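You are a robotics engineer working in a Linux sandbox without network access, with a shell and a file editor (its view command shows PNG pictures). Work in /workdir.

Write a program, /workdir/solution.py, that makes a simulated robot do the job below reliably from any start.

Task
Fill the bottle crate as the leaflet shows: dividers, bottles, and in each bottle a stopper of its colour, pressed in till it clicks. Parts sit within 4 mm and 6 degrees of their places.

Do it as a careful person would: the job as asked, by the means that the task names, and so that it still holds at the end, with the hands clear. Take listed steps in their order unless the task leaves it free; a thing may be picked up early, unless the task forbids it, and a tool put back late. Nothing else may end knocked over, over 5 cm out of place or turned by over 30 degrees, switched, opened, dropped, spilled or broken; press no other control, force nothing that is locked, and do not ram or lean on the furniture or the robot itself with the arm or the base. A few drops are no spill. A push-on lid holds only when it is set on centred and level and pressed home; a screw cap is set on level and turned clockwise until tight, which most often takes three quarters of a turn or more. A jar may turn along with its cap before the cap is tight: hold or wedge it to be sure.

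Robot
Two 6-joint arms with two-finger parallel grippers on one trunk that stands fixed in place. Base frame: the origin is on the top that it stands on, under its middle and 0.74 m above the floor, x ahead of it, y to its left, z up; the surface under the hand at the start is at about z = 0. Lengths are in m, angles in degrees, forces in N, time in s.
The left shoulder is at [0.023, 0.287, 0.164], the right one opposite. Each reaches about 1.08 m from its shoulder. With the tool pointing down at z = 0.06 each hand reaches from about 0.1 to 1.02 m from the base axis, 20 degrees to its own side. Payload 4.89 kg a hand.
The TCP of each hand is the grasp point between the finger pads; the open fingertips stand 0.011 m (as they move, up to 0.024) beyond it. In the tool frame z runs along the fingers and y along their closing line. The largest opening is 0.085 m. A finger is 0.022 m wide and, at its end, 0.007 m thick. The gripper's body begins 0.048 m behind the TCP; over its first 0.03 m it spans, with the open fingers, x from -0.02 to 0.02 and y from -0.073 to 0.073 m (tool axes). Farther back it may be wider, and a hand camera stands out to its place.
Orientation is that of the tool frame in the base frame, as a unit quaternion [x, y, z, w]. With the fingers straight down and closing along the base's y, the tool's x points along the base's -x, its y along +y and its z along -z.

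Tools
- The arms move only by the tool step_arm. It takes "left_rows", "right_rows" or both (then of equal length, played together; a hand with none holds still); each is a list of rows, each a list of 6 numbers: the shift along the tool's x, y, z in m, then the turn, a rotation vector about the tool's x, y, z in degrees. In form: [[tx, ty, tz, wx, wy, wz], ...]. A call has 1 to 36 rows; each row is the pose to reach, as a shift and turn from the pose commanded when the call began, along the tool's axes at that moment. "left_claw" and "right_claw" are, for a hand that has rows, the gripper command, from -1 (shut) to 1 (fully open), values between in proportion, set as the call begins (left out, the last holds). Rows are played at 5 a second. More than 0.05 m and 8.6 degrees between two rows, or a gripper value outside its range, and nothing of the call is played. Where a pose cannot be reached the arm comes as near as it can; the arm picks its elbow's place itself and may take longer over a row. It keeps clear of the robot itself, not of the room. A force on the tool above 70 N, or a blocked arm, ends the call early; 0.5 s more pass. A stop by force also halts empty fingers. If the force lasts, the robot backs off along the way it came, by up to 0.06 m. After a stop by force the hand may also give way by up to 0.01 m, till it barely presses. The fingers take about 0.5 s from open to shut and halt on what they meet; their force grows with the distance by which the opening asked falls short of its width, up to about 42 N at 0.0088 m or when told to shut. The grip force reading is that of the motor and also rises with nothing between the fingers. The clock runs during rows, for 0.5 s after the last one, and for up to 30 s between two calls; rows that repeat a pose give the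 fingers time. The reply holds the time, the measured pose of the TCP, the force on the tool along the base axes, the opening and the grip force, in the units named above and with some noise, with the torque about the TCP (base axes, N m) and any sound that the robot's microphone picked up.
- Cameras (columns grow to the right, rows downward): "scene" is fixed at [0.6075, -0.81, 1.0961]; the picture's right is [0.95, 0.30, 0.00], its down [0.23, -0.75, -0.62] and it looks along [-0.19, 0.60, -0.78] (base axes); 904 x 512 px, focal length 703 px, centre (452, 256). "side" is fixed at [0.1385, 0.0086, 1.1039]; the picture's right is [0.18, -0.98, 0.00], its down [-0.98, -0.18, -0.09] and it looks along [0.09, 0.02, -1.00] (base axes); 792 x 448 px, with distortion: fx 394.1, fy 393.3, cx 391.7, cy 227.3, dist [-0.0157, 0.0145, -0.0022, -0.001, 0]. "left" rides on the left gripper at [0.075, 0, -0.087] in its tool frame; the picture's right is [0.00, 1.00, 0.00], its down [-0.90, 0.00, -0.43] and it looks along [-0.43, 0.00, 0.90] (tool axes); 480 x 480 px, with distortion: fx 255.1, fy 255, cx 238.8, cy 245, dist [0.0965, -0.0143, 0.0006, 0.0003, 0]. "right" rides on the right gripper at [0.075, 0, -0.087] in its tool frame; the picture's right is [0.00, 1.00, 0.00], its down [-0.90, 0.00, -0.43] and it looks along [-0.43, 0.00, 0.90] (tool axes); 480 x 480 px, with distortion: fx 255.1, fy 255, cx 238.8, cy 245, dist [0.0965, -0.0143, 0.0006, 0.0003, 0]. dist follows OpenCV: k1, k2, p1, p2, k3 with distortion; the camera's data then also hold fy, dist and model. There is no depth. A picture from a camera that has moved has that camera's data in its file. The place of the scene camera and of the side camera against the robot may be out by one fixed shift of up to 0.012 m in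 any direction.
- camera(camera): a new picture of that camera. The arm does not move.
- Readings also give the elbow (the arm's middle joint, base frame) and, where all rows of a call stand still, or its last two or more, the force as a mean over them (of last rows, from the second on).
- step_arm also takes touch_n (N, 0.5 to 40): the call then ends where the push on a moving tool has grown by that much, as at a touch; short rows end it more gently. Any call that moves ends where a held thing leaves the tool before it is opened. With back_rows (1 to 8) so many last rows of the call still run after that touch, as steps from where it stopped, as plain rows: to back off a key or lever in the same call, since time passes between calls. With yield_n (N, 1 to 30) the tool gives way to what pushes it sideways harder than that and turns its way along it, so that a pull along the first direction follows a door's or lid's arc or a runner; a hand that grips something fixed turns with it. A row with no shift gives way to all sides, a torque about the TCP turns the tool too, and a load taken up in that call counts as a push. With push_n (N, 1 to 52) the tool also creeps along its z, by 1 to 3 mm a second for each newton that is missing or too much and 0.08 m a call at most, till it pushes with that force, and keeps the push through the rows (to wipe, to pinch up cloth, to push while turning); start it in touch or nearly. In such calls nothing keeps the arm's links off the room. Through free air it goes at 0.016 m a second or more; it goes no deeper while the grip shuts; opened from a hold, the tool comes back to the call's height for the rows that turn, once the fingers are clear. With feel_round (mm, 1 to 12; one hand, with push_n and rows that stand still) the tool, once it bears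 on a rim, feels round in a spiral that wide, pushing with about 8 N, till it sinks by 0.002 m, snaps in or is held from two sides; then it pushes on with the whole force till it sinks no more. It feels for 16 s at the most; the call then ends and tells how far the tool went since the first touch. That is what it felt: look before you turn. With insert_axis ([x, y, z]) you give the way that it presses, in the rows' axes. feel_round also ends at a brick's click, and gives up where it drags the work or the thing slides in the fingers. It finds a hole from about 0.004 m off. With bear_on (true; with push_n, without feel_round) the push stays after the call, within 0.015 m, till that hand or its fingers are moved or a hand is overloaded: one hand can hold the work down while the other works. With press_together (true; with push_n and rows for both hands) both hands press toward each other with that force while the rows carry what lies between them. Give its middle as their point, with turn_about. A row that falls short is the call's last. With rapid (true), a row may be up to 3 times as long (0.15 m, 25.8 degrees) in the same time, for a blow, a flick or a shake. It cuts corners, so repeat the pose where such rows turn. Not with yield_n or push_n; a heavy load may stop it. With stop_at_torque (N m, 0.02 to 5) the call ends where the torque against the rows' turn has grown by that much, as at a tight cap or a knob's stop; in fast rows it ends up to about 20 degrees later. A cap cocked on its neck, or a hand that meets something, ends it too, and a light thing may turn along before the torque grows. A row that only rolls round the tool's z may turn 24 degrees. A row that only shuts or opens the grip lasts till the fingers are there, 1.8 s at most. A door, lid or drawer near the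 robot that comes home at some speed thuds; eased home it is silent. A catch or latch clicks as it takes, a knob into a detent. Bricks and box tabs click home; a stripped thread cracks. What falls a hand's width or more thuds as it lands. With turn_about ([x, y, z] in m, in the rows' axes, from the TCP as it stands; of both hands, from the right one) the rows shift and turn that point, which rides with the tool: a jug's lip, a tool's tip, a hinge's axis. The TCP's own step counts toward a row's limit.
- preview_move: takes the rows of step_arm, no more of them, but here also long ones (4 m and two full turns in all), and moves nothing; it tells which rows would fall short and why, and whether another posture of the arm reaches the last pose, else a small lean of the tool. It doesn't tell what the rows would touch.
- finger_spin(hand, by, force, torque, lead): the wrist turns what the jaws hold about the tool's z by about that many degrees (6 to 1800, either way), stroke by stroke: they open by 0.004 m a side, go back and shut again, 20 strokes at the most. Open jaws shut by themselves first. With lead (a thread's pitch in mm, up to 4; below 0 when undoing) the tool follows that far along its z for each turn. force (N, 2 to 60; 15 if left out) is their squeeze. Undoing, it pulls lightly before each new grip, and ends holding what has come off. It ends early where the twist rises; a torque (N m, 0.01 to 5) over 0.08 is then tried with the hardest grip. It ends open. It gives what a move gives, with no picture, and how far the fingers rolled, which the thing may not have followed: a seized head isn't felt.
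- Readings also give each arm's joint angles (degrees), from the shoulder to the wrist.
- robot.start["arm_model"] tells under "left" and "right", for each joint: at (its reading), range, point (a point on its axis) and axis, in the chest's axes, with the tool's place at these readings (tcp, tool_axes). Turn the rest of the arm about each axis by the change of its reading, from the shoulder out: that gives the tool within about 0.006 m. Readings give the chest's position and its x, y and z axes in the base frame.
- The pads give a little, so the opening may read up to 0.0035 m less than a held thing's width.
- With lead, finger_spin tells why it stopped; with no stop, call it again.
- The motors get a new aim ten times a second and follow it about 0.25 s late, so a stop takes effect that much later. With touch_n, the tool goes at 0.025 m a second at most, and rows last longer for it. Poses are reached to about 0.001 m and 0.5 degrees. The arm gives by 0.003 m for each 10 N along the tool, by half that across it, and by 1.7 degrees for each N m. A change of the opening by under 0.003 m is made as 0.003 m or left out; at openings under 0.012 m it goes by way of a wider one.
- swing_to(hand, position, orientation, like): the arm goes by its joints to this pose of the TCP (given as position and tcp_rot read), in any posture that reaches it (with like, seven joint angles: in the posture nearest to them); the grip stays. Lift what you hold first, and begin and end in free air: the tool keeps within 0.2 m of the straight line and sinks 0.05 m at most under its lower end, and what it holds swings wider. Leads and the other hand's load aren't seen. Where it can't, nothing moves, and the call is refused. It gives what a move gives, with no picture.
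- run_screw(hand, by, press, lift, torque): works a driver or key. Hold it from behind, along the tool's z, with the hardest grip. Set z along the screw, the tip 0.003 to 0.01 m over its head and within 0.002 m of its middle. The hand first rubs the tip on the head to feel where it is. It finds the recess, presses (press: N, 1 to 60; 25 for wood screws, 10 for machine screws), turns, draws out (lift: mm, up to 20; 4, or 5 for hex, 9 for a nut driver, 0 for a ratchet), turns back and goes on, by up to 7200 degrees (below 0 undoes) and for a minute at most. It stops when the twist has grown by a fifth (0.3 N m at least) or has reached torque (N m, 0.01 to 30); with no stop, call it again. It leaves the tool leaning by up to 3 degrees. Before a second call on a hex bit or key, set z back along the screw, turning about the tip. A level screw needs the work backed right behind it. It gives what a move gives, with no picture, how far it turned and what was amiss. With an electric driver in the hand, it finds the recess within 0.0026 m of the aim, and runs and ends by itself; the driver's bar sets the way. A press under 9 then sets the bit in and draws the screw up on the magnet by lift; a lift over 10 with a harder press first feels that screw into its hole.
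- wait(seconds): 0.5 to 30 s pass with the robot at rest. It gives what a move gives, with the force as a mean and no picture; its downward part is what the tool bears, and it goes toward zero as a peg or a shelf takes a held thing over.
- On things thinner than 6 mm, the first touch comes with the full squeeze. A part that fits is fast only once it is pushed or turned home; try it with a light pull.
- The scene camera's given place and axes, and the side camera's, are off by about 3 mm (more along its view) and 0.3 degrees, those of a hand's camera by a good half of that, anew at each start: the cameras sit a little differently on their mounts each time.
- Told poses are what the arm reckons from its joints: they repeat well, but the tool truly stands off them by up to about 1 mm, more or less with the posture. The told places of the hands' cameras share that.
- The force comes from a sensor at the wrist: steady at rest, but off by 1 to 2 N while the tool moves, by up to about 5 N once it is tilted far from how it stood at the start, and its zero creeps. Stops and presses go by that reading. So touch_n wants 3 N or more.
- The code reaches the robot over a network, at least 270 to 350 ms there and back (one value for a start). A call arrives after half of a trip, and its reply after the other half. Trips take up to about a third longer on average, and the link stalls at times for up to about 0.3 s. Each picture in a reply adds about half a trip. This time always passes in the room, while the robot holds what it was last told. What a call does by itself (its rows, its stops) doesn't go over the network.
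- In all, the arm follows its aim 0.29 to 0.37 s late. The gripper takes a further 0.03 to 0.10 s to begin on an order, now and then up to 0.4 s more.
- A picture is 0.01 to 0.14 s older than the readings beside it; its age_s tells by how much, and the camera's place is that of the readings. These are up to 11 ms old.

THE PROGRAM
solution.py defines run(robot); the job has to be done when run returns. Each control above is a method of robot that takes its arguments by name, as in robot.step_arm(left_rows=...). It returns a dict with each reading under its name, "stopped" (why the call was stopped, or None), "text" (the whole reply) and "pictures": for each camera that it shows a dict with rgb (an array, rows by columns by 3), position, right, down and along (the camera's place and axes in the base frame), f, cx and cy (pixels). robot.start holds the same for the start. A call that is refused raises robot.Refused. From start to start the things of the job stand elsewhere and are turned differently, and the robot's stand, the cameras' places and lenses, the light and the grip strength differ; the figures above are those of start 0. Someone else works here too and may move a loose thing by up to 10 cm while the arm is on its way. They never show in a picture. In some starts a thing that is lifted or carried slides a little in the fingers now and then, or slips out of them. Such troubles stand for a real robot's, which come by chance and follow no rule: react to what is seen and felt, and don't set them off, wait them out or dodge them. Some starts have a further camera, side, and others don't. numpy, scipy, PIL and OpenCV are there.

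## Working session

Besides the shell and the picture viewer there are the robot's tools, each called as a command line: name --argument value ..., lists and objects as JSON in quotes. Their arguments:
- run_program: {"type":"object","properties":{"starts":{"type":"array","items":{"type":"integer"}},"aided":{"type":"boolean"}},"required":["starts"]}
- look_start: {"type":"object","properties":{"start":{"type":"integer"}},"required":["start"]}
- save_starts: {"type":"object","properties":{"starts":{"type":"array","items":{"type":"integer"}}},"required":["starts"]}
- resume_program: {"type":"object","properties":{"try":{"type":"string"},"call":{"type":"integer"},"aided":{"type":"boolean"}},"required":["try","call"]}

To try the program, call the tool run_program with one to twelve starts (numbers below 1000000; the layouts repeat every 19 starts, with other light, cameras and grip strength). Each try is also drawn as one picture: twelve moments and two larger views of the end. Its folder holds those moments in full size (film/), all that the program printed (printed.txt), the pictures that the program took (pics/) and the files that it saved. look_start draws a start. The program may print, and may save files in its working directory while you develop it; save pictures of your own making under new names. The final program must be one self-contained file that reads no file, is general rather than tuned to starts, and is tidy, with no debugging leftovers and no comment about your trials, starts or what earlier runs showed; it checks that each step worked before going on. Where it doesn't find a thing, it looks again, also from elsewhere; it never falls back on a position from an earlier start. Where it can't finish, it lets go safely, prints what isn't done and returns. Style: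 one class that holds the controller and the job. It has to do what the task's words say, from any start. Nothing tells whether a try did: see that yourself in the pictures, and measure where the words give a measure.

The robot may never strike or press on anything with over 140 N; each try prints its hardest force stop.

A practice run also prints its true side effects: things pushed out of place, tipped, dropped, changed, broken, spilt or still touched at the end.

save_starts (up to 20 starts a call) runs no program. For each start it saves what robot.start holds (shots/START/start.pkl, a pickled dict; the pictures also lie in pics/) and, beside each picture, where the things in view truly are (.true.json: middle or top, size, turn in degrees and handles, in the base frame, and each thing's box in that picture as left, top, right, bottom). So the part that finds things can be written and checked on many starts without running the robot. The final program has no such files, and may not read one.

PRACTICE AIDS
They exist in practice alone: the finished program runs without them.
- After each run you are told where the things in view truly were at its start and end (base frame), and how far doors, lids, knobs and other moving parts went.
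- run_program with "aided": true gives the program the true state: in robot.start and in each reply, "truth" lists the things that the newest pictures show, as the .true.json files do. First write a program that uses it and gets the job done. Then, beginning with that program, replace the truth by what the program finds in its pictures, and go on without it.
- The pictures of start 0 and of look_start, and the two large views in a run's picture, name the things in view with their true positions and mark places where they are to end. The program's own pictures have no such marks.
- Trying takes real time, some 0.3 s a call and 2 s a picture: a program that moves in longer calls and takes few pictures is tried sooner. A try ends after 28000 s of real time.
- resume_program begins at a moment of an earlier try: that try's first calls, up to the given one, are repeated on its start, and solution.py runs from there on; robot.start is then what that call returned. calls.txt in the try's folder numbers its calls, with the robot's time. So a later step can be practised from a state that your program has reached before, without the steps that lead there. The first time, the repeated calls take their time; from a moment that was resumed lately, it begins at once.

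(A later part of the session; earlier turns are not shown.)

```bash
cd /workdir && cat src/35_fit.py src/40_survey.py
```

```text
    # ------------------------------------------------------------------ measuring things by their edges

    @classmethod
    @functools.cache
    def edges_of(cls, kind):
        """Convex pieces whose outlines show as edges: the solid ones, and flat ones that face up."""
        if kind == "bottle":
            rings = cls.BOTTLE_NECK[-1:], cls.BOTTLE_MOUTH, cls.BOTTLE_BODY[-1:]
            return ([cls.lathe(cls.BOTTLE_BODY), cls.lathe(cls.BOTTLE_NECK[1:])],
                    [cls.lathe(ring) for ring in rings])
        if kind == "stopper":
            return ([cls.lathe(cls.STOPPER_HEAD), cls.lathe(cls.STOPPER_SHANK)],
                    [cls.lathe(cls.STOPPER_HEAD[-1:])])
        if kind == "pads":
            return [], [np.array([(-z, side * y, 0.011) for y in cls.PAD_Y for z in cls.PAD_Z])
                        for side in (-1, 1)]
        size = getattr(cls, kind.upper())
        tops = [size, size - (2 * cls.CRATE_WALL, 2 * cls.CRATE_WALL, 0)]
        return [cls.box(size)], [cls.box(top, low=1) for top in tops[:1 + (kind == "crate")]]

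    def edge_points(self, view, thing):
        """Points on the edges of a thing that the view shows, and the picture's normal at each."""
        eye = view.lens[:3, 3]
        solids, flats = ([self.apply(thing.pose, piece) for piece in pieces]
                         for pieces in self.edges_of(thing.kind))
        solids.sort(key=lambda piece: np.linalg.norm(piece.mean(axis=0) - eye))
        steepest = 0.95 if thing.kind == "stopper" else np.inf
        flats = [piece for piece in flats
                 if 0.15 < self.unit(eye - piece.mean(axis=0)) @ thing.pose[:3, 2] < steepest]
        points, normals = [], []
        for index, piece in enumerate(flats + solids):
            local = (piece - eye) @ view.lens[:3, :3]
            flat = np.float32(local[:, :2] / np.maximum(local[:, 2:], 0.002))
            hull = cv2.convexHull(flat * 100, returnPoints=False).ravel()
            loop = piece[np.r_[hull, hull[0]]]
            way = np.r_[0, np.cumsum(np.linalg.norm(np.diff(loop, axis=0), axis=1))]
            marks = np.arange(0, way[-1], np.linalg.norm(piece.mean(axis=0) - eye) / 160)
            here, before, after = (np.transpose([np.interp(marks + step, way, axis, period=way[-1])
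                                                 for axis in loop.T]) for step in (0, -0.0008, 0.0008))
            pixels = self.project(view, here)
            first = self.unit(pixels - self.project(view, before))
            second = self.unit(self.project(view, after) - pixels)
            hidden = ~view.free
            if index >= len(flats):
                hidden = hidden | self.paint(view, flats[:1] + solids[:index - len(flats)])
            clear = cv2.erode(np.uint8(~hidden), np.ones((5, 5)), borderValue=0)
            shown = (self.sample(clear, pixels[None])[0] > 0.99) & (np.sum(first * second, 1) > 0.9)
            points.append(here[shown])
            normals.append(self.unit(first + second)[shown] @ [[0, -1], [1, 0]])
        points, normals = np.concatenate(points), np.concatenate(normals)
        sight = eye - points
        shares = np.linspace(0, 0.8, 40)[:, None, None]
        shown = self.room_at(points + shares * sight, [thing]).min(axis=0) > 0.001
        return points[shown], normals[shown]

    def edge_strength(self, view, pixels, normals, offsets):
        """How fast the colour changes across each edge point, at each offset along its normal."""
        grid = pixels[:, None] + offsets[:, None] * normals[:, None]
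        along = normals[:, None, ::-1] * (1, -1)
        image = cv2.GaussianBlur(np.float32(view.rgb), (0, 0), 0.7)
        colours = np.mean([self.sample(image, grid + step * along) for step in (-1, 0, 1)], axis=0)
        change = np.gradient(colours, offsets, axis=1)
        change -= 0.6 * change.mean(axis=2, keepdims=True)
        return np.linalg.norm(change, axis=2) / (10 + np.sqrt(colours.mean(axis=(1, 2))))[:, None]

    def fit(self, view, thing, frame, spread):
        """Moves a thing until its edges lie on those in a view. Returns the share that do.

        spread: how far it may be off, as shifts along and turns about the axes of frame.
        """
        def pose_at(steps):
            return self.displaced(frame, steps * spread) @ relative

        relative, steps, share = np.linalg.solve(frame, thing.pose), np.zeros(6), 0
        offsets = np.arange(-20, 20.1, 0.25)
        for search in (True, False, False):
            points, normals = self.edge_points(view, thing)
            if len(points) < 20:
                return 0
            pixels, own = self.project(view, points), self.apply(np.linalg.inv(thing.pose), points)
            slopes = np.transpose([np.sum((self.project(view, self.apply(pose_at(steps + nudge), own))
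                                           - pixels) * normals, axis=1) for nudge in np.eye(6) / 50]) * 50
            weights = np.sum(slopes * np.linalg.solve(slopes.T @ slopes + np.eye(6), slopes.T).T, axis=1)
            weights = np.sqrt(weights / weights.mean())
            strength = self.edge_strength(view, pixels, normals, offsets)
            change = self.best_change(strength, offsets, slopes, weights) if search else np.zeros(6)
            for width in (1.2, 0.8, 0.8) if search else (0.8, 0.6, 0.6):
                gaps, firmness = self.nearest_edges(strength, offsets, slopes @ change)
                trust = weights * firmness / (1 + (gaps / width) ** 2) ** 2
                change += np.linalg.solve(slopes.T * trust @ slopes + np.eye(6),
                                          slopes.T @ (trust * gaps) - steps - change)
            steps += change
            thing.pose = pose_at(steps)
            share = np.average(firmness * np.exp(-gaps ** 2 / 2), weights=weights)
        return share

    @staticmethod
    def nearest_edges(strength, offsets, expected):
        """For each point the way to the nearest clear edge, and from 0 to 1 how clear that is."""
        left, middle, right = strength[:, :-2], strength[:, 1:-1], strength[:, 2:]
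        apart = offsets[1:-1] - expected[:, None]
        firmness = middle ** 2 / (middle ** 2 + 0.12 ** 2) * ((middle > left) & (middle >= right))
        pick = np.arange(len(expected)), np.argmax(firmness * np.exp(-apart ** 2 / 4), axis=1)
        fine = (right - left)[pick] / np.maximum((4 * middle - 2 * left - 2 * right)[pick], 1e-6)
        return apart[pick] + np.clip(fine, -0.5, 0.5) * (offsets[1] - offsets[0]), firmness[pick]

    def best_change(self, strength, offsets, slopes, weights):
        """The change of pose, in spreads, that puts the most points on edges: a narrowing search."""
        sharp = strength - ndimage.uniform_filter1d(strength, 33, axis=1) / 2
        worth = sharp / (np.abs(sharp) + 0.2) * weights[:, None] / len(weights)
        best = np.zeros((1, 6))
        for blur, scatter in zip((6, 5, 4, 3, 2, 2, 1), 0.62 ** np.arange(7)):
            smooth = ndimage.gaussian_filter1d(worth, blur, axis=1)
            tries = np.resize(best, (1500, 6))
            fresh = self.random.normal(size=tries.shape) * scatter
            tries = np.r_[best, tries + fresh * (self.random.uniform(size=tries.shape) < 0.7)]
            columns = np.int32(np.clip((tries @ slopes.T - offsets[0]) * 4 + 0.5, 0, len(offsets) - 1))
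            scores = smooth[np.arange(len(smooth)), columns].sum(axis=1) - 0.004 * np.sum(tries ** 2, 1)
            best = tries[np.argsort(-scores)[:25]]
        return best[0]

    def calibrate(self, view):
        """Finds how a camera truly sits on its hand, from the pads of the open fingers."""
        placed = view.tool @ self.pose(pitch=90)
        pads = SimpleNamespace(kind="pads", pose=placed)
        bare = SimpleNamespace(**{**vars(view), "free": np.ones_like(view.free)})
        share = self.fit(bare, pads, view.tool, (0.003, 0.002, 0.003, 0, 0, 0.2))
        if share > self.mount_trust[view.hand]:
            self.mount_trust[view.hand] = share
            lens = placed @ np.linalg.solve(pads.pose, view.lens)
            self.mount[view.hand] = np.linalg.solve(view.tool, lens)
            vars(view).update(vars(self.view_from(view.hand, self.joints(view.hand), view.tool)))

    def rests_near(self, view, thing):
        """The ways in which a part may rest on a level top with its middle on the same line of sight."""
        eye, middle = view.lens[:3, 3], self.middle_of(thing)
        own = self.apply(np.linalg.inv(thing.pose), middle)
        rests = self.resting_poses(thing.kind, self.ground_under(middle) * (middle[2] > 0.027))
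        if thing.kind == "stopper":
            poses = [self.pose(yaw=self.yaw_of(thing.pose) + yaw) @ rest for rest in rests
                     for yaw in (range(0, 360, 30) if 1 < self.tilt_of(rest) < 179 else [0])]
        else:
            turns = self.turns_of(thing.kind, 3)
            poses = np.concatenate([self.pose(yaw=yaw) @ rest @ turns
                                    for rest in rests for yaw in range(0, 360, 2)])
            poses = [poses[np.argmax(np.sum(poses[:, :3, :3] * thing.pose[:3, :3], axis=(1, 2)))]]
        for pose in poses:
            at = self.apply(pose, own)
            pose[:2, 3] += (eye + (middle - eye) * (at[2] - eye[2]) / (middle[2] - eye[2]) - at)[:2]
        return poses

    def measure(self, thing, view):
        """Finds a thing's exact pose in a close view. Returns whether it shows there."""
        if thing not in self.things:
            return False
        before, loose_stopper = thing.pose, thing.kind == "stopper" and not thing.packed
        rise = 0.0015 * (thing.kind == "crate" or thing.packed and thing.kind != "bottle")
        level = np.array([0.004, 0.004, rise, 0, 0, 12 if loose_stopper else 3])
        starts = [(pose, level) for pose in (self.rests_near(view, thing) if loose_stopper or thing.askew
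                                             else [before])]
        if thing.askew:
            starts.append((before, np.repeat([0.003, 2.5], 3)))
        shares, poses = [], []
        for start, spread in starts:
            thing.pose = start
            shares.append(self.fit(view, thing, self.pose(self.middle_of(thing)), spread))
            poses.append(self.raised(thing.pose, (start[2, 3] - thing.pose[2, 3]) * (spread is level)))
        best = 0
        if len(starts) > 1:
            clues = [self.clues(view, thing)] + [clue for _, clue in thing.clues]
            support = self.support(thing, np.array(poses), clues)
            if thing.askew and np.linalg.norm(self.offset(poses[0], poses[-1])[3:]) < 15:
                support[-1] = support[0]
            freedom = np.array([spread is not level for _, spread in starts])
            best = np.argmax(shares + 0.6 * support / max(support.max(), 1) - 0.08 * freedom)
        thing.measured = shares[best] > (0.65 if thing.kind == "divider" else 0.48)
        thing.pose, thing.misses = (poses[best], 0) if thing.measured else (before, thing.misses)
        self.follow_crate()
        return thing.measured

    def measure_load(self, hand, view):
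        """Finds how the held part sits in the fingers: it may have slid down and turned in them.

        The further a guess is from how the part was taken, the better it has to fit.
        """
        load, best = self.held[hand], 0.5
        pivot = self.pose(self.apply(view.tool, (0, 0, 0.012)), self.yaw_of(view.tool))
        across, turn = (0.0008, 2) if load.thing.kind == "stopper" else (0.002, 4)
        firm, loose = (across, 0.001, 0.0012, 0.4, 0.5, 0.4), (across, 0.001, 0.003, 0.4, turn, 0.4)
        taken = view.tool @ load.grip
        guesses = (0, firm, 0), (0, loose, 0.04), (0.009, loose, 0.1), (0.018, loose, 0.1)
        for slide, spread, handicap in guesses:
            load.thing.pose = self.raised(taken, -slide)
            share = self.fit(view, load.thing, pivot, spread) - handicap
            risen = (load.thing.pose @ np.linalg.solve(taken, pivot) - pivot)[2, 3]
            if share > best and risen < 0.0025:
                best, load.grip = share, np.linalg.solve(view.tool, load.thing.pose)
        load.thing.pose = view.tool @ load.grip

    # ------------------------------------------------------------------ looking round

    def new_thing(self, kind, colour):
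        return SimpleNamespace(serial=next(self.serial), kind=kind, colour=colour, pose=None,
                               quality=0, clues=[], misses=0, measured=False, askew=False,
                               packed=False, clicked=False)

    def forget(self, thing):
        """Drops a thing from the map; the table round its last place wants a new look."""
        self.things = [other for other in self.things if other is not thing]
        self.unseen = np.maximum(self.unseen, self.surroundings(thing))

    def surroundings(self, thing):
        distance = np.linalg.norm(self.cells[..., :2] - self.middle_of(thing)[:2], axis=-1)
        return 4 * np.exp(-(distance / 0.15) ** 2)

    @staticmethod
    def vague(thing):
        """One view does not tell the pose of a thing that lies askew."""
        return thing.askew and not thing.measured and len(thing.clues) < 3

    def known(self, kind, colour=None):
        return [thing for thing in self.things
                if thing.kind == kind and colour in (None, thing.colour) and not self.vague(thing)]

    def has_fallen(self, thing):
        """Whether a part of this sort is missing and may have come to rest anyhow."""
        sort = thing.kind, thing.colour
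        return sort in self.fallen and len(self.known(*sort)) < 2

    def loads(self):
        return [load.thing for load in self.held.values() if load]

    def follow_crate(self):
        """Keeps the crate's x axis pointing as before; if it has been moved, so have its contents."""
        for crate in sorted(self.known("crate"), key=lambda thing: thing.quality)[-1:]:
            if crate.pose[:3, 0] @ self.crate_frame[:3, 0] < 0:
                crate.pose = crate.pose @ self.pose(yaw=180)
            change = self.offset(self.crate_frame, crate.pose)
            if np.linalg.norm(change[:2]) + abs(change[5]) / 600 > 0.007:
                for thing in self.things:
                    if thing.packed:
                        thing.pose = crate.pose @ np.linalg.solve(self.crate_frame, thing.pose)
            elif not crate.measured:
                continue
            self.crate_frame = crate.pose

    def coverage(self, view):
        """How well a view shows each cell of the table, from 0 to 1."""
        tall = self.shapes_of(t for t in self.things if t.kind in ("bottle", "crate", "leaflet"))
        shown = self.sample(view.free & ~self.paint(view, tall), self.project(view, self.cells))
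        sideways = np.linalg.norm(self.cells[..., :2] - view.lens[:2, 3], axis=-1)
        return shown * np.clip((0.55 - sideways) / 0.25, 0, 1)

    def chart(self, view):
        """Notes where the table's top shows. Walls may stand right behind its far and left edges."""
        pixels = self.project(view, self.cells)
        near = np.linalg.norm(self.cells[..., :2] - view.lens[:2, 3], axis=-1) < 0.55
        shown = self.sample(view.free, pixels) * near
        self.table_votes += [shown * self.sample(view.maps["table"], pixels), shown]
        top = self.table_votes[0] > 0.6 * self.table_votes[1] + 0.1
        xs, ys = self.cells[top.sum(axis=1) >= 8, 0, 0], self.cells[0, top.sum(axis=0) >= 8, 1]
        if len(xs) and len(ys):
            self.table_edges = np.array([(xs.min(), ys.min()), (xs.max(), ys.max())]) + [[-0.03], [0.03]]
            self.walls = np.maximum(self.walls, self.table_edges[1] - 0.02)
        rays = self.rays[view.hand] @ view.lens[:3, :3].T
        ground = view.lens[:2, 3] - view.lens[2, 3] * rays[..., :2] / np.minimum(rays[..., 2:], -0.01)
        view.over_table = np.all((ground > self.table_edges[0]) & (ground < self.table_edges[1]), axis=2)

    def look(self, hand):
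        """Takes a picture and brings the map up to date with it."""
        picture = self.robot.camera(camera=hand)["pictures"][hand]
        tool = self.lens_pose(picture) @ np.linalg.inv(self.told_mount[hand])
        view = self.view_from(hand, self.joints(hand), tool)
        view.rgb = picture["rgb"]
        if self.opening(hand) > self.FULL_OPENING - 0.001 and self.mount_trust[hand] < 0.85:
            self.calibrate(view)
        if self.held[hand]:
            self.held[hand].thing.pose = tool @ self.held[hand].grip
        self.study(view)
        self.unseen *= 1 - 0.8 * self.coverage(view)
        return view

    def viewpoints(self):
        """Poses high over the table, each with the cells that it would show."""
        options = []
        for hand in self.HANDS:
            if self.held[hand]:
                continue
            poses = np.array([self.tool_pose((x, y, 0.37), yaw, 20) for x in (0.2, 0.33, 0.46, 0.59)
                              for y in np.arange(-0.6, 0.7, 0.15) for yaw in (-70, 0, 70)])
            costs = self.rate(hand, poses[:, None])
            for pose, cost in zip(poses[np.isfinite(costs)], costs[np.isfinite(costs)]):
                shows = self.coverage(self.view_from(hand, self.joints_for(hand, pose)[0], pose))
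                options.append(self.option(hand, pose[None], 0, self.FULL_OPENING, effort=cost, shows=shows))
        return options

    def explore(self, found, rest=np.inf):
        """Looks where least has been seen, until found() holds and no view adds more than rest (m^2)."""
        options = []
        for count in range(16):
            if count % 4 == 0:
                options = self.viewpoints()
            vague = list(filter(self.vague, self.things))
            wanted = self.unseen + sum(map(self.surroundings, vague))
            wanted *= self.room_at(self.cells, vague) > 0
            wanted *= np.where(np.all(self.cells[..., :2] < self.walls, axis=-1), 1, 0.3)
            for option in options:
                option.cost = -np.sum(wanted * option.shows) * 0.02 ** 2 / (1 + 0.3 * option.effort)
            if found() and -min((o.cost for o in options), default=0) < rest:
                break
            taken = self.go_to_best(options)
            if taken is None:
                break
            options = [option for option in options if option is not taken]
            self.unseen *= 1 - 0.5 * taken.shows
            self.look(taken.hand)
            for thing in vague:
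                thing.misses += 1
                if thing.misses > 4 and thing in self.things and self.vague(thing):
                    self.things.remove(thing)
        return found()

    def need(self, kind, colour=None, fits=lambda thing: True):
        """The known things of a kind; the table is searched if there is none."""
        def matches():
            return [t for t in self.known(kind, colour) if fits(t)]

        if not matches():
            self.unseen = np.maximum(self.unseen, 0.5)
            self.fallen |= {(kind, colour)} & set(self.PARTS)
            if not self.explore(matches):
                raise RuntimeError(f"no {colour + ' ' if colour else ''}{kind} can be seen")
        return matches()

    def survey(self):
        """Maps the table. The shoulders are low enough to knock a bottle over, so they do not swing
        forward until all bottles have been seen."""
        ranges = {hand: self.joint_range[hand].copy() for hand in self.HANDS}
        for hand in self.HANDS:
            pan = self.posture(hand)[0]
            self.joint_range[hand][:, 0] = pan - 4, pan + 4 if pan < -30 else ranges[hand][1, 0]
        try:
            for hand in self.HANDS:
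                pan, roll = self.posture(hand)[[0, 5]]
                postures = [(pan, lift, 80 - lift, 60, 90, turn) for lift in (-12, -20) for turn in (0, roll)]
                self.go_to_best([self.option(hand, pose[None], rank)
                                 for rank, pose in enumerate(self.skeleton(hand, postures)[0])])
                self.look(hand)
            self.explore(lambda: len(self.known("bottle")) >= 6)
        finally:
            self.joint_range = ranges
        self.explore(self.all_found, rest=0.025)
        self.surveyed = True

    def all_found(self):
        return (bool(self.known("crate") and self.known("leaflet"))
                and all(len(self.known(*part)) >= 2 for part in self.PARTS))
```

```bash
cd /workdir && cat src/30_find.py; sed -n 250,272p src/50_job.py
```

```text
    # ------------------------------------------------------------------ shapes

    @staticmethod
    def lathe(rings, count=40):
        turns = np.linspace(0, 2 * np.pi, count, endpoint=False)
        return np.array([(r * np.cos(t), r * np.sin(t), z) for r, z in rings for t in turns])

    @staticmethod
    def box(size, left=-0.5, right=0.5, low=0):
        return size * np.array(list(itertools.product((left, right), (-0.5, 0.5), (low, 1))))

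    @classmethod
    @functools.cache
    def pieces_of(cls, kind, colour):
        """A thing as convex pieces, each (corners, material); the first one is the main one."""
        if kind == "bottle":
            return [(cls.lathe(cls.BOTTLE_BODY, 16), "milk" if colour == "cream" else colour),
                    (cls.lathe(cls.BOTTLE_NECK, 16), "paper")]
        if kind == "stopper":
            return [(cls.lathe(cls.STOPPER_HEAD, 16), colour), (cls.lathe(cls.STOPPER_SHANK, 16), "wood")]
        if kind == "divider":
            return [(cls.box(cls.DIVIDER, *part), "divider")
                    for part in ((-0.5, 0.5, 0.5), (-0.5, -0.03), (0.03, 0.5))]
        if kind == "leaflet":
            shares = np.linspace(0, 1, 5)
            return [(cls.LEAFLET * [(x - 0.5, y - 0.5, z) for x in shares for y in shares
                                    for z in (0, y)], "paper")]
        return [(cls.box(getattr(cls, kind.upper())), "wood")]

    def shapes_of(self, things):
        return [self.apply(thing.pose, corners) for thing in things
                for corners, _ in self.pieces_of(thing.kind, thing.colour)]

    def middle_of(self, thing):
        return self.shapes_of([thing])[0].mean(axis=0)

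    def bottom_of(self, thing):
        return np.concatenate(self.shapes_of([thing]))[:, 2].min()

    def resting_poses(self, kind, ground=0.0):
        """The ways in which a thing rests by itself on a level top, the usual one first."""
        if kind == "stopper":
            rests = (0, 0), (0.015, 90), (0.03, 180), (0.0065, self.STOPPER_LYING_TILT)
            return [self.pose((0, 0, ground + height), 0, tilt) for height, tilt in rests]
        if kind == "divider":
            on_end = self.pose((-self.DIVIDER[2] / 2, 0, ground + self.DIVIDER[0] / 2), 0, 90)
            flat = self.pose((0, 0, ground + 0.003), 0, 90) @ self.pose(yaw=90)
            return [self.pose((0, 0, self.RACK_FLOOR)), flat, on_end]
        lying = self.pose((0, 0, ground + 0.025), 0, 90)
        return [self.pose((0, 0, ground)), lying][:1 + (kind == "bottle")]

    def ground_under(self, points):
        """The height of the level top that lies under each point: the table's or a wooden thing's."""
        heights = np.zeros(np.shape(points)[:-1])
        for thing in self.known("block") + self.known("rack") + self.known("crate"):
            size = getattr(self, thing.kind.upper())
            own = self.apply(np.linalg.inv(thing.pose), points)
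            heights = np.where(np.all(np.abs(own[..., :2]) < size[:2] / 2, axis=-1), size[2], heights)
        return heights

    # ------------------------------------------------------------------ finding things by their outlines

    def clues(self, view, thing):
        """What a view says for each of a thing's materials, pixel by pixel, from -1 to 1.

        Pixels that the robot or another known thing accounts for say nothing. For a thing that lies
        askew they say a little against it, as it may just as well be in front.
        """
        others = [t for t in self.things if t is not thing
                  and (t.kind != "stopper" or thing.kind == "stopper" or t.packed or t in self.loads())]
        covered = np.uint8(self.paint(view, self.shapes_of(others)))
        covered = view.free & cv2.dilate(covered, np.ones((3, 3))).astype(bool)
        open_view = view.free & view.over_table & ~covered
        votes = []
        for _, material in self.pieces_of(thing.kind, thing.colour):
            alike = [t for t in others if t.kind == "leaflet" or any(
                {m, material} <= self.PALE or m == material
                for _, m in self.pieces_of(t.kind, t.colour))]
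            claimed = cv2.dilate(np.uint8(self.paint(view, self.shapes_of(alike))), np.ones((5, 5)))
            own = view.maps[material] * (view.free & (claimed == 0))
            own *= view.over_table | (material not in self.PALE)
            doubt = 0.25 * thing.askew * covered * (1 - view.maps[material])
            votes.append(np.float32(own - view.maps["table"] * open_view - doubt))
        return SimpleNamespace(view=view, votes=votes, covered=covered,
                               known=open_view | (np.abs(votes[0]) > 0.5 - 0.3 * thing.askew))

    def outlines(self, view, thing, poses):
        """For each pose: a window of the picture, and the number of the piece seen at each of its pixels."""
        pieces = [corners @ poses[:, :3, :3].transpose(0, 2, 1) + poses[:, None, :3, 3]
                  for corners, _ in self.pieces_of(thing.kind, thing.colour)]
        eye, size = view.lens[:3, 3], np.array(view.free.shape[::-1])
        orders = np.argsort([-np.linalg.norm(piece.mean(axis=1) - eye, axis=1) for piece in pieces], axis=0)
        pixels = [self.project(view, piece) for piece in pieces]
        lows = np.clip(np.min([p.min(axis=1) for p in pixels], axis=0) - 7, 0, size - 1).astype(int)
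        highs = np.clip(np.max([p.max(axis=1) for p in pixels], axis=0) + 8, 1, size).astype(int)
        for index, (low, high) in enumerate(zip(lows, highs)):
            labels = np.zeros((high - low)[::-1], np.uint8)
            for piece in orders[:, index]:
                self.fill(labels, pixels[piece][index] - low, int(piece) + 1)
            yield (slice(low[1], high[1]), slice(low[0], high[0])), labels

    def support(self, thing, poses, clues):
        """The sum of the votes within a thing's outline, for each pose."""
        return np.sum([[sum(np.einsum("ij,ij->", votes[window], labels == piece)
                            for piece, votes in enumerate(clue.votes, 1))
                        for window, labels in self.outlines(clue.view, thing, poses)]
                       for clue in clues], axis=0)

    def judge(self, thing, clue):
        """How well a thing shows at its pose, and whether that is enough to believe in it."""
        view, main = clue.view, self.shapes_of([thing])[0]
        window, labels = next(self.outlines(view, thing, thing.pose[None]))
        area = cv2.contourArea(cv2.convexHull(np.float32(np.clip(self.project(view, main), -3000, 3000))))
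        known, votes = clue.known[window], clue.votes[0][window]
        seen = min(np.sum(self.paint(view, [main])[window] & known) / (area + 9), 1)
        gap = cv2.distanceTransform(np.uint8(labels == 0), cv2.DIST_L2, 3)
        band = (gap > 2.5) & (gap < 7) & (known | clue.covered[window])
        inside, outside, spill = (np.sum(values[part]) / (np.sum(part) + 1) for values, part in (
            (votes, (labels == 1) & known), (votes - 0.5 * (clue.covered[window] & ~known), band),
            (votes > 0.5, band)))
        least, most = {"leaflet": (0.15, 1), "stopper": (0.8, 0.12)}.get(thing.kind, (0.55, 0.3))
        fits = inside > 0.5 and outside < -0.35 and spill < most
        return SimpleNamespace(
            inside=inside, enough=seen > min(least, 0.4), fits=fits, sure=fits and seen > least,
            quality=seen ** 2 * inside * -outside / np.linalg.norm(main.mean(axis=0) - view.lens[:3, 3]))

    def guesses(self, thing, view, pixel):
        """For each way in which a thing may rest, random poses in which it would cover a pixel."""
        corners = self.pieces_of(thing.kind, thing.colour)[0][0]
        eye, ray = view.lens[:3, 3], view.lens[:3, :3] @ self.rays[view.hand][pixel[::-1]]
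        rests = self.resting_poses(thing.kind)[:None if thing.kind == "stopper" or thing.askew else 1]
        count = 300 if thing.askew else 160 // len(rests)
        for index, rest in enumerate(rests + rests * thing.askew):
            steps = np.zeros((count, 6))
            steps[:, 5] = self.random.uniform(*(-115, -65) if thing.kind == "leaflet" else (-180, 180), count)
            poses = self.shifted(rest, steps, np.zeros(3))
            if index >= len(rests):
                leans = self.random.normal(size=steps.shape) * (0, 0, 0, 25, 25, 0)
                poses = self.shifted(poses, leans, np.zeros(3))
                poses[:, 2, 3] = -np.min(poses[:, 2, :3] @ corners.T, axis=1)
            shares = self.random.dirichlet(np.full(len(corners), 3 / len(corners)), count)
            points = np.einsum("nij,nj->ni", poses[:, :3, :3], shares @ corners) + poses[:, :3, 3]
            seen = eye + (points[:, 2:] - eye[2]) / min(ray[2], -0.1) * ray
            if self.has_fallen(thing):
                rise = self.ground_under(seen) * self.random.integers(2, size=count)
                seen += rise[:, None] / min(ray[2], -0.1) * ray
            poses[:, :3, 3] += seen - points
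            poses = poses[np.all((poses[:, :2, 3] > (-0.08, -0.9)) & (poses[:, :2, 3] < 0.9), axis=1)]
            if len(poses):
                yield poses

    @staticmethod
    def shifted(poses, steps, pivot):
        """Poses shifted, and turned about a point of their own frame, by steps in the base's axes."""
        result = np.array(np.broadcast_to(poses, (len(steps), 4, 4)))
        arm = result[:, :3, :3] @ pivot
        result[:, :3, :3] = Rotation.from_rotvec(steps[:, 3:], degrees=True).as_matrix() @ result[:, :3, :3]
        result[:, :3, 3] += steps[:, :3] + arm - result[:, :3, :3] @ pivot
        return result

    def settle(self, thing, groups, clues, first_round=0):
        """Gives a thing the best pose that random steps lead to from any group of poses.

        Returns its support. The usual, upright way to rest wins a close call.
        """
        size = np.ptp(self.pieces_of(thing.kind, thing.colour)[0][0], axis=0).max()
        spread = np.repeat([min(0.2 * size, 0.03), min(1.2 / size, 30)], 3)
        spread[2:5] *= thing.askew
        kept, rounds = (4, np.arange(first_round, 6, 0.25)) if thing.askew else (3, range(first_round, 6))
        best = -np.inf
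        for pool in groups:
            scores = self.support(thing, pool, clues)
            for step in rounds:
                keep = np.argsort(-scores)[:kept]
                fresh = self.variants(thing, np.resize(pool[keep], (10 * kept, 4, 4)),
                                      spread * 0.55 ** step, clues[0].view.lens[:3, 3])
                pool = np.r_[pool[keep], fresh]
                scores = np.r_[scores[keep], self.support(thing, fresh, clues)]
            score = scores.max() * (1 if thing.askew or self.tilt_of(pool[0]) < 1 else 0.94)
            if score > best:
                best, thing.pose = score, pool[np.argmax(scores)]
        return best

    def variants(self, thing, poses, spread, eye):
        """Poses a random step away. A thing that lies askew also moves along the line of sight and
        is tried the other way round, but stays above the table."""
        corners = np.concatenate([piece for piece, _ in self.pieces_of(thing.kind, thing.colour)])
        centre = (corners.min(axis=0) + corners.max(axis=0)) / 2
        steps = self.random.normal(size=(len(poses), 6)) * spread
        if not thing.askew:
            return self.shifted(poses, steps, centre)
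        steps *= self.random.uniform(size=steps.shape) < 0.6
        sight = self.unit(poses[:, :3, :3] @ centre + poses[:, :3, 3] - eye)
        steps[:, :3] = steps[:, :3] * (0.6, 0.6, 0) + sight * steps[:, 2:3] * 2
        steps[::15] = np.c_[np.zeros_like(sight), 180 * poses[:, :3, 1]][::15]
        poses = self.shifted(poses, steps, centre)
        lowest = np.min(poses[:, 2, :3] @ corners.T, axis=1) + poses[:, 2, 3]
        poses[:, :3, 3] -= sight * np.minimum(lowest, 0)[:, None] / np.minimum(sight[:, 2:], -0.3)
        return poses

    def discover(self, view, kinds):
        """Adds the things of these kinds, all of one material, that no known thing accounts for."""
        tried = np.zeros(view.free.shape, np.uint8)
        for _ in range(8):
            samples = [self.new_thing(kind, colour) for kind, colour in kinds]
            for sample in samples:
                sample.askew = sample.kind != "stopper" and self.has_fallen(sample)
            clues = [self.clues(view, sample) for sample in samples]
            patches = cv2.morphologyEx(np.uint8(clues[0].votes[0] > 0.5), cv2.MORPH_CLOSE, np.ones((3, 3)))
            ground = np.uint8((view.maps["table"] > 0.8) | clues[0].covered)
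            beside_ground = cv2.dilate(ground, np.ones((25, 25)))
            depth = cv2.distanceTransform(patches, cv2.DIST_L2, 3) * (tried == 0) * beside_ground
            pixel = cv2.minMaxLoc(depth)[3]
            if depth.max() < {"divider": 1.8, "leaflet": 9}.get(kinds[0][0], 4.5):
                return
            cv2.circle(tried, pixel, int(4 * depth.max()) + 12, 1, -1)
            found = []
            for sample, clue in zip(samples, clues):
                score = self.settle(sample, self.guesses(sample, view, pixel), [clue])
                if sample.pose is not None:
                    verdict = self.judge(sample, clue)
                    sample.quality, sample.clues = verdict.quality, [(verdict.quality, clue)]
                    if verdict.sure and self.has_edges(view, sample):
                        found.append((score, sample))
            if found:
                self.admit(max(found, key=lambda entry: entry[0])[1])

    def has_edges(self, view, thing):
        """Wood and paper may pass for a cream bottle by their colour, but not by their edges."""
        if (thing.kind, thing.colour) != ("bottle", "cream") or thing.askew:
            return True
        return self.fit(view, thing, thing.pose, np.array([0.003, 0.003, 0, 0, 0, 0])) > 0.58

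    def overlap(self, first, second):
        """Whether two things claim the same spot."""
        small, large = sorted((first, second), key=lambda thing: self.KINDS.index(thing.kind))
        middle = self.middle_of(small)
        if first.askew or second.askew:
            return small.kind == large.kind and np.linalg.norm(middle - self.middle_of(large)) < 0.035
        on_top = self.bottom_of(small) > self.shapes_of([large])[0][:, 2].max() - 0.004
        if on_top or (small.kind, large.kind) == ("divider", "rack"):
            return False
        footprint = cv2.convexHull(np.float32(self.shapes_of([large])[0][:, :2] * 1000))
        depth = cv2.pointPolygonTest(footprint, tuple(middle[:2] * 1000), True) / 1000
        return depth > (-0.012 if small.kind == large.kind else 0)

    def admit(self, thing, doubted=False):
        """Puts a thing on the map if it is on the table and no other has a better claim to its spot.

        The larger thing wins, as a part of it may look like a smaller one, unless it is in doubt.
        """
        low, high = self.table_edges
        rivals = [other for other in self.things if other not in self.loads() and self.overlap(thing, other)]
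        beaten = any(self.KINDS.index(other.kind) >= self.KINDS.index(thing.kind)
                     or doubted and other.quality > thing.quality for other in rivals)
        if (np.all((thing.pose[:2, 3] > low) & (thing.pose[:2, 3] < high)) and not beaten
                and self.gap_to(self.shapes_of([thing])[0], self.fixed_solids()).min() > 0):
            self.things = [other for other in self.things if other not in rivals] + [thing]

    def recheck(self, view, thing):
        """Holds a known thing against a view. Returns False if the view casts doubt on it.

        Its pose is made to suit its best views. If it is plainly not at its place, it is forgotten.
        """
        clue = self.clues(view, thing)
        old = self.judge(thing, clue)
        best = sorted(thing.clues, key=lambda entry: -entry[0])[:3]
        if not old.enough or old.fits and (thing.measured or len(best) == 3 and old.quality < best[2][0]):
            return True
        before = thing.pose
        for views in ([(0, clue), *best], [(0, clue)]):
            groups = [before[None]]
            if thing.askew and len(views) > 1:
                pixel = np.clip(self.project(best[0][1].view, self.middle_of(thing)), 0, len(view.free) - 1)
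                groups += self.guesses(thing, best[0][1].view, tuple(np.int32(pixel)))
            self.settle(thing, groups, [c for _, c in views], 1 - thing.askew)
            new = self.judge(thing, clue)
            if new.fits and (len(views) > 1 or new.sure and old.inside < 0.5):
                thing.clues = [(new.quality if c is clue else q, c) for q, c in views]
                thing.quality, thing.measured = max(q for q, _ in thing.clues), False
                return True
        thing.pose = before
        if old.inside < -0.3 and not new.fits:
            self.forget(thing)
        return new.fits or thing not in self.things

    def study(self, view):
        """Brings the map up to date. A thing in doubt stays only if nothing better takes its place."""
        self.classify(view)
        self.chart(view)
        doubted = [thing for thing in list(self.things)
                   if thing not in self.loads() and not thing.packed and not self.recheck(view, thing)]
        crate_found = any(crate not in doubted for crate in self.known("crate"))
        contents = [thing for thing in self.things if thing.packed and not crate_found]
        self.things = [thing for thing in self.things if thing not in doubted + contents]
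        wooden = [(kind, None) for kind in ("crate", "block", "rack")]
        groups = [[("bottle", "red")], [("bottle", "green")], [("divider", None)],
                  wooden + [("bottle", "cream")], [("leaflet", None)], [("bottle", "cream")]]
        for kinds in groups:
            self.discover(view, kinds)
        for thing in doubted:
            if thing.kind != "stopper":
                self.admit(thing, doubted=thing.kind != "leaflet")
        self.things += contents
        self.follow_crate()
        for colour in self.COLUMNS:
            self.discover(view, [("stopper", colour)])
        for thing in doubted:
            if thing.kind == "stopper":
                self.admit(thing, doubted=True)
        self.lose(hand, load, "had to be let go where it was")

    def ways_out(self, part, ignore, target):
        """The best moves of a part over the table, each with its cost: those after which there is room
        to take it, or else those toward the open. A divider follows the fingers in a gentle turn."""
        middle, spheres = self.middle_of(part), self.part_spheres(part)
        steps = np.array([np.r_[self.pose(yaw=yaw)[:3, 0], bend] * far
                          for yaw in range(0, 360, 20) for far in (0.025, 0.05, 0.09, 0.14)
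                          for bend in (range(-400, 401, 200) if part.kind == "divider" else [0])])
        moves = np.array([[self.pose(middle + step[:3], step[3]) @ self.pose(-middle)
                           for step in np.linspace(0, last, 8)] for last in steps])
        poses, (low, high) = moves @ part.pose, self.table_edges
        centres = spheres[:, :3] @ poses[..., :3, :3].swapaxes(2, 3) + poses[..., None, :3, 3]
        inside = np.minimum(centres[..., :2] - low, high - centres[..., :2]).min(axis=-1) - 0.05
        rooms = np.minimum(self.room_at(centres, ignore), inside) - spheres[:, 3]
        least = rooms.min(axis=2)
        clashes = np.maximum(np.minimum(least[:, 0], 0.003) - least.min(axis=1), 0)
        goal = self.spots_near(part, self.pose())[0].pose[:3, 3]
        costs = (np.linalg.norm(steps * (5, 5, 0, 0.005), axis=1)
                 + 3 * np.linalg.norm(middle + steps[:, :3] - goal, axis=1) + 300 * clashes
                 - 30 * np.minimum(rooms[:, -1], 0.05).mean(axis=1)
                 - 50 * np.minimum(least, 0.01).mean(axis=1))
        order, targets = np.argsort(costs), [target, *itertools.chain(*self.stands_for(part))]
```

```bash
cd /workdir && ./story runs/042_start59 "" 900; grep -v '^    #' runs/042_start59/log.txt | grep -v -E 'new (red|green|cream)' | cut -c1-170 | head -120
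```

```text
divider None:  Pld0 ins DROP[0.531,-0.147,0.073] !divider slipped. Prd2 ins !divider stopped 62 mm above. ins !divider stopped 62 mm above. ins !divider stopped 62 mm above. put Prd30 ins !divider stopped 62 mm above. ins !divider stopped 62 mm above. ins !divider stopped 62 mm above. put Pld0 !divider does not show. !no divider can be reached. Pld7 ins => True
divider None:  !no divider can be seen. Prd4 ins DROP[0.375,0.255,0.185] !divider slipped. !no divider can be seen. !no divider can be seen. Pld3 ins => True
END t 1325.9 cpu 229
STEP divider None [-0.031, 0.0] cpu 0
  calibrate left 0.97 [2.2, -0.6, 1.4, -0.0, -0.0, 0.0]
      new  crate#10 [0.36, 0.091]  notruth GHOST
  calibrate right 0.96 [0.3, 1.4, 1.5, 0.0, 0.0, -0.1]
      gone cream stopper#38 [0.262, -0.066] notruth
      new  divider#52 [0.531, -0.089]  err [-1.0, 1.2, -0.0] tilt 0.0/0 dyaw -0.4 
      new  divider#53 [0.528, -0.145]  err [-2.6, 1.2, 0.0] tilt 0.0/0 dyaw 0.5 
      new  block#56 [0.342, -0.206]  err [2.0, -0.1, -0.0] tilt 0.0/0 
      new  rack#61 [0.531, -0.12]  notruth GHOST
      new  leaflet#154 [0.67, 0.221]  err [-3.9, 10.8, -0.5] tilt 0.0/0 
  pick left divider [0.531, -0.145] lean 0 cost 0.52
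  measure divider#53 True share 0.93 moved [0.4, -0.8, 0.0] err [-0.6, -0.7, 0.0] tilt 0.0/0 dyaw 0.1
  insert
DROP divider [0.531, -0.147, 0.073]
Trying again: the divider slipped out of the fingers.
      new  divider#265 [0.522, -0.153] askew err [-2.1, -3.2, -11.9] tilt 0.9/9 dyaw 0.8 
      askew  divider#265 [0.523, -0.152] 2 err [-0.6, -2.5, -10.2] tilt 2.2/9 dyaw -0.1
      askew  divider#265 [0.522, -0.153] 3 err [-0.8, -2.9, -9.8] tilt 2.0/9 dyaw -0.2
      new  divider#322 [0.509, -0.087] askew notruth GHOST
  pick right divider [0.522, -0.153] lean 2 cost 1.57
      askew  divider#265 [0.522, -0.152] 4 err [-0.9, -2.8, -10.0] tilt 2.3/9 dyaw 0.0
      askew  divider#322 [0.509, -0.087] 1 notruth
  measure divider#265 True share 0.79 moved [3.3, 6.3, 7.4] err [0.8, -0.4, -3.0] tilt 8.8/9 dyaw 0.4
  insert
      askew  divider#322 [0.509, -0.087] 1 notruth
  measure crate#10 True share 0.88 moved [-0.1, -0.4, 0.0] err [-0.0, -0.6, -0.0] tilt 0.0/0 dyaw -0.0
  measure_load divider [0.76, 0.77, 0.77, 0.7] change [-2.8, 0.1, -1.0, -0.0, 0.1, 0.1] err [-1.3, -0.2, -1.0] tilt 0.2/6 dyaw 0.3
Trying again: the divider stopped 62 mm above its seat.
  insert
      askew  divider#322 [0.509, -0.087] 1 notruth
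  measure crate#10 True share 0.87 moved [-0.1, -0.1, 0.0] err [-0.2, -0.6, -0.0] tilt 0.0/0 dyaw -0.2
  measure_load divider [0.77, 0.78, 0.79, 0.7] change [0.1, -0.1, -0.3, -0.1, -0.1, -0.1] err [1.7, -0.5, -0.7] tilt 1.1/5 dyaw 0.4
Trying again: the divider stopped 62 mm above its seat.
  insert
      askew  divider#322 [0.509, -0.087] 1 notruth
  measure crate#10 True share 0.89 moved [0.1, 0.1, 0.0] err [-0.1, -0.5, -0.0] tilt 0.0/0 dyaw -0.1
  measure_load divider [0.77, 0.78, 0.8, 0.7] change [0.2, -0.1, -0.6, 0.1, -0.2, -0.1] err [0.6, -0.2, -1.6] tilt 0.5/7 dyaw 0.1
Trying again: the divider stopped 62 mm above its seat.
  put_down
      askew  divider#322 [0.509, -0.087] 1 notruth
  measure_load divider [0.79, 0.81, 0.78, 0.78] change [-1.7, 0.1, -0.4, 0.0, 0.2, 0.1] err [1.3, 0.9, 1.1] tilt 0.3/10 dyaw 0.3
      askew  divider#322 [0.509, -0.087] 1 notruth
  measure divider#265 True share 0.92 moved [-2.8, -3.8, 0.0] err [0.2, 0.2, 0.0] tilt 0.0/0 dyaw 0.3
  pick right divider [0.337, 0.336] lean 30 cost 2.55
      askew  divider#322 [0.509, -0.087] 1 notruth
  measure divider#265 True share 0.95 moved [0.2, 0.1, 0.0] err [0.4, 0.3, 0.0] tilt 0.0/0 dyaw 0.1
  insert
      askew  divider#322 [0.509, -0.087] 1 notruth
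  measure crate#10 True share 0.87 moved [-1.5, -0.2, 0.0] err [-0.6, 0.3, -0.0] tilt 0.0/0 dyaw 0.5
  measure_load divider [0.87, 0.88, 0.91, 0.92] change [2.1, 0.2, 0.1, -0.0, 0.0, 0.0] err [-1.1, -0.1, 1.4] tilt 0.2/2 dyaw -0.2
Trying again: the divider stopped 62 mm above its seat.
  insert
      askew  divider#322 [0.509, -0.087] 1 notruth
  measure crate#10 True share 0.90 moved [-0.3, -0.4, 0.0] err [-0.8, -0.1, -0.0] tilt 0.0/0 dyaw 0.6
  measure_load divider [0.89, 0.87, 0.88, 0.91] change [0.1, -0.4, 0.3, 0.0, 0.0, -0.0] err [2.3, -0.2, 3.5] tilt 0.0/4 dyaw 0.5
Trying again: the divider stopped 62 mm above its seat.
  insert
      askew  divider#322 [0.509, -0.087] 1 notruth
  measure crate#10 True share 0.91 moved [0.2, -0.1, 0.0] err [-0.6, -0.2, -0.0] tilt 0.0/0 dyaw 0.4
  measure_load divider [0.89, 0.87, 0.87, 0.89] change [0.4, 0.0, 0.2, -0.0, 0.0, -0.0] err [2.0, -0.0, 3.6] tilt 0.2/4 dyaw -0.2
Trying again: the divider stopped 62 mm above its seat.
  put_down
      askew  divider#322 [0.509, -0.087] 1 notruth
  measure_load divider [0.93, 0.94, 0.89, 0.81] change [0.1, 0.4, 0.4, -0.0, 0.0, 0.0] err [-1.2, -2.1, 4.5] tilt 0.4/5 dyaw -0.1
      askew  divider#322 [0.509, -0.087] 1 notruth
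  measure divider#265 True share 0.92 moved [1.3, 0.6, 0.0] err [0.1, -0.5, 0.0] tilt 0.0/0 dyaw -0.1
  pick left divider [0.343, 0.34] lean 0 cost 2.16
      gone  divider#265 [0.343, 0.34] err [0.1, -0.5, 0.0] tilt 0.0/0 dyaw -0.1
      askew  divider#322 [0.509, -0.087] 1 notruth
  measure divider#265 False share -1.00 moved [0.0, 0.0, 0.0] err [0.1, -0.5, 0.0] tilt 0.0/0 dyaw -0.1
Trying again: the divider does not show where it should be.
Trying again: no divider can be reached.
      askew  divider#322 [0.534, -0.1] 2 err [1.1, -4.8, -10.2] tilt 8.5/0 dyaw -0.5
      askew  divider#322 [0.532, -0.098] 3 err [-0.4, -2.8, 2.2] tilt 6.8/0 dyaw -0.6
  pick left divider [0.532, -0.098] lean 7 cost 0.89
      askew  divider#322 [0.53, -0.097] 4 err [-0.6, -2.8, 2.6] tilt 6.2/0 dyaw -0.1
  measure divider#322 True share 0.87 moved [1.3, 5.2, -2.8] err [-0.2, -0.8, 0.0] tilt 0.0/0 dyaw -0.1
  insert
  measure crate#10 True share 0.87 moved [0.6, 0.4, 0.0] err [0.0, 0.2, -0.0] tilt 0.0/0 dyaw 0.4
  measure_load divider [0.89, 0.89, 0.87, 0.72] change [-0.3, 0.1, 0.3, 0.1, 0.0, -0.0] err [0.6, -0.3, 2.2] tilt 0.7/1 dyaw -0.5
      new  divider#647 [0.372, 0.312] askew notruth GHOST
  measure divider#322 True share 0.97 moved [2.2, 0.2, 0.0] err [1.0, 0.4, -0.0] tilt 0.0/0 dyaw -0.3
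RESULT divider None [-0.031, 0.0] True
STEP divider None [0.031, 0.0] cpu 96
      gone  divider#647 [0.372, 0.312] notruth
      new  divider#661 [0.341, 0.333] askew notruth GHOST
      askew  divider#661 [0.339, 0.348] 2 err [-2.5, 3.8, 1.6] tilt 6.0/0 dyaw 0.0
      askew  divider#661 [0.339, 0.348] 2 err [-2.5, 3.8, 1.6] tilt 6.0/0 dyaw 0.0
      gone  divider#661 [0.339, 0.348] err [-2.5, 3.8, 1.6] tilt 6.0/0 dyaw 0.0
      new  divider#828 [0.342, 0.341] askew err [-1.0, -1.3, 2.6] tilt 3.2/0 dyaw 0.3 
      new  divider#845 [0.336, 0.327] askew notruth GHOST
      askew  divider#828 [0.342, 0.341] 1 err [-1.0, -1.3, 2.6] tilt 3.2/0 dyaw 0.3
      gone  divider#828 [0.342, 0.341] err [-1.0, -1.3, 2.6] tilt 3.2/0 dyaw 0.3
      askew  divider#845 [0.336, 0.327] 1 notruth
      askew  divider#845 [0.336, 0.327] 1 notruth
      askew  divider#845 [0.333, 0.351] 2 err [-3.5, 4.0, 0.1] tilt 16.9/0 dyaw 0.1
      gone  divider#845 [0.333, 0.351] err [-3.5, 4.0, 0.1] tilt 16.9/0 dyaw 0.1
      new  divider#943 [0.337, 0.343] askew err [-3.5, 6.0, 11.3] tilt 8.3/0 dyaw -4.3 
Trying again: no divider can be seen.
      askew  divider#943 [0.34, 0.346] 2 err [-1.2, 3.5, 2.2] tilt 3.9/0 dyaw -0.4
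      askew  divider#943 [0.34, 0.346] 3 err [-1.2, 3.5, 2.2] tilt 3.9/0 dyaw -0.4
  pick right divider [0.34, 0.346] lean 4 cost 0.88
      askew  divider#943 [0.341, 0.345] 4 err [-0.6, 2.3, 0.9] tilt 4.2/0 dyaw -0.3
  measure divider#943 True share 0.89 moved [2.7, -4.5, -2.5] err [0.4, -0.6, -1.5] tilt 0.6/0 dyaw -0.3
  insert
DROP divider [0.375, 0.255, 0.185]
Trying again: the divider slipped out of the fingers.
      gone green stopper#80 [0.265, -0.065] err [-1.2, -0.1, -0.0] tilt 0.0/0
      new  divider#1071 [0.353, 0.26] askew notruth GHOST
      gone  divider#1071 [0.353, 0.26] notruth
      gone cream stopper#1064 [0.267, -0.067] notruth
      new  divider#1101 [0.308, 0.212] askew notruth GHOST
      new  divider#1119 [0.349, 0.211] askew notruth GHOST
      askew  divider#1101 [0.308, 0.212] 1 notruth
      gone  divider#1119 [0.349, 0.211] notruth
      gone  divider#1101 [0.308, 0.212] notruth
      new  divider#1249 [0.31, 0.16] askew notruth GHOST
      askew  divider#1249 [0.355, 0.236] 2 err [1.7, -0.3, 0.4] tilt 0.9/0 dyaw -0.8
      gone  divider#1249 [0.355, 0.236] err [1.7, -0.3, 0.4] tilt 0.9/0 dyaw -0.8
      new  divider#1352 [0.348, 0.243] askew err [-3.6, 6.7, 11.1] tilt 3.6/0 dyaw -0.1 
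```

```bash
cd /workdir && grep -n 'stopped 62' runs/042_start59/log.txt | head -3; awk '/pick right divider \[0.337/{f=1} f&&/Trying again/{print; exit} f' runs/042_start59/log.txt | cut -c1-250; grep -l 'divider stopped 62' runs/0[1-4]*/log.txt | while read f; do echo $f $(grep -c 'divider stopped 62' $f); done
```

```text
94:Trying again: the divider stopped 62 mm above its seat.
113:Trying again: the divider stopped 62 mm above its seat.
131:Trying again: the divider stopped 62 mm above its seat.
  pick right divider [0.337, 0.336] lean 30 cost 2.55
    #118 picture 18 right
      askew  divider#322 [0.509, -0.087] 1 notruth
  measure divider#265 True share 0.95 moved [0.2, 0.1, 0.0] err [0.4, 0.3, 0.0] tilt 0.0/0 dyaw 0.1
    #119 t350.4 r n2 {} [0.3315, 0.33, 0.1061] e [-0.1, 0.3, -0.2, -0.0, -0.3, -0.0] F [-0.3, -0.8, -0.6] T [0.14, -0.04, 0.04] w 0.022 
    #120 t353.8 r n10 {'touch_n': 5} [0.3491, 0.348, 0.0633] e [0.2, 0.3, 0.4, -0.0, -0.3, -0.0] F [-0.7, -0.9, -0.3] T [0.13, -0.04, 0.03] w 0.022 
    #121 t356.1 r n3 {'right_claw': -1.0} [0.3491, 0.3481, 0.0634] e [0.3, 0.2, 0.4, -0.0, -0.3, -0.0] F [-0.8, -1.1, 0.1] T [0.14, -0.05, 0.04] w 0.0059 
    #122 t358.0 r n3 {} [0.3491, 0.3478, 0.0834] e [0.2, 0.5, 0.3, -0.0, -0.3, -0.0] F [-0.3, -1.0, -1.0] T [0.16, -0.04, 0.04] w 0.0059 
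  insert
    #124 t365.0 r n25 {} [0.363, 0.1351, 0.1635] e [-0.9, 0.4, -0.4, -0.1, -0.1, 0.1] F [0.0, -1.3, -0.8] T [0.15, 0.02, 0.09] w 0.0059 
    #125 picture 19 right
      askew  divider#322 [0.509, -0.087] 1 notruth
  measure crate#10 True share 0.87 moved [-1.5, -0.2, 0.0] err [-0.6, 0.3, -0.0] tilt 0.0/0 dyaw 0.5
  measure_load divider [0.87, 0.88, 0.91, 0.92] change [2.1, 0.2, 0.1, -0.0, 0.0, 0.0] err [-1.1, -0.1, 1.4] tilt 0.2/2 dyaw -0.2
    #126 t368.3 r n3 {} [0.3795, 0.121, 0.1451] e [-1.4, -0.3, 0.2, 0.0, 0.0, -0.0] F [-0.6, -0.9, -0.2] T [0.12, -0.03, 0.05] w 0.0059 
    #127 t372.4 r n36 {'touch_n': 4} [0.3801, 0.1206, 0.1353] e [7.1, -0.1, -8.8, 0.0, -6.0, 0.1] F [-0.1, -0.8, -0.3] T [0.13, 0.08, 0.04] w 0.0059 stopped in row 15 (right) TOUCH's line, as far along as the tool got
    #128 t373.9 r n1 {} [0.3817, 0.1188, 0.1443] e [0.0, 0.4, -0.5, 0.0, 0.0, 0.1] F [-0.2, -1.2, -1.2] T [0.17, -0.04, 0.05] w 0.0059 
    #129 t377.5 r n36 {'touch_n': 4} [0.3813, 0.1189, 0.1366] e [9.7, 0.3, -10.8, 0.0, -6.0, 0.1] F [0.0, -0.7, 0.3] T [0.11, 0.05, 0.06] w 0.0059 stopped in row 12 (right) TOUCH's line, as far along as the tool got
    #130 t379.0 r n1 {} [0.3829, 0.122, 0.1437] e [0.9, -0.2, 0.5, 0.0, 0.0, 0.1] F [-0.1, -1.4, -1.0] T [0.19, -0.01, 0.07] w 0.0059 
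    #131 t382.3 r n35 {'touch_n': 4} [0.3831, 0.1221, 0.1371] e [11.6, -0.3, -10.3, 0.0, -5.7, 0.1] F [-0.2, -1.2, 0.4] T [0.17, -0.14, 0.08] w 0.0059 stopped in row 11 (right) TOUCH's line, as far along as the tool got
    #132 t383.8 r n1 {} [0.3811, 0.1182, 0.1433] e [-0.9, -0.1, 0.2, 0.0, 0.0, 0.1] F [-0.8, -0.9, -0.8] T [0.11, -0.08, 0.04] w 0.0059 
    #133 t387.2 r n36 {'touch_n': 4} [0.3808, 0.1179, 0.1359] e [9.0, 0.2, -10.4, 0.0, -6.0, 0.1] F [-0.2, -1.0, -0.7] T [0.16, 0.06, 0.07] w 0.0059 stopped in row 12 (right) TOUCH's line, as far along as the tool got
    #134 t388.7 r n1 {} [0.3822, 0.1228, 0.1444] e [0.5, 0.1, -0.4, 0.1, -0.4, -0.3] F [-0.7, -0.8, -0.4] T [0.1, -0.08, 0.04] w 0.0059 
    #135 t392.0 r n36 {'touch_n': 4} [0.3819, 0.1228, 0.1368] e [10.4, 0.1, -10.6, -0.0, -6.3, -0.3] F [-0.7, -1.1, 0.2] T [0.16, 0.03, 0.08] w 0.0059 stopped in row 11 (right) TOUCH's line, as far along as the tool got
Trying again: the divider stopped 62 mm above its seat.
runs/011_start1/log.txt 2
runs/011_start4/log.txt 3
runs/014_start0/log.txt 1
runs/015_start6/log.txt 6
runs/016_start10/log.txt 1
runs/016_start8/log.txt 3
runs/017_start12/log.txt 1
runs/017_start14/log.txt 6
runs/018_start17/log.txt 1
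runs/028_start42/log.txt 1
runs/029_start42/log.txt 5
runs/030_start50/log.txt 1
runs/040_start63/log.txt 1
runs/042_start59/log.txt 6
runs/042_start64/log.txt 2
```

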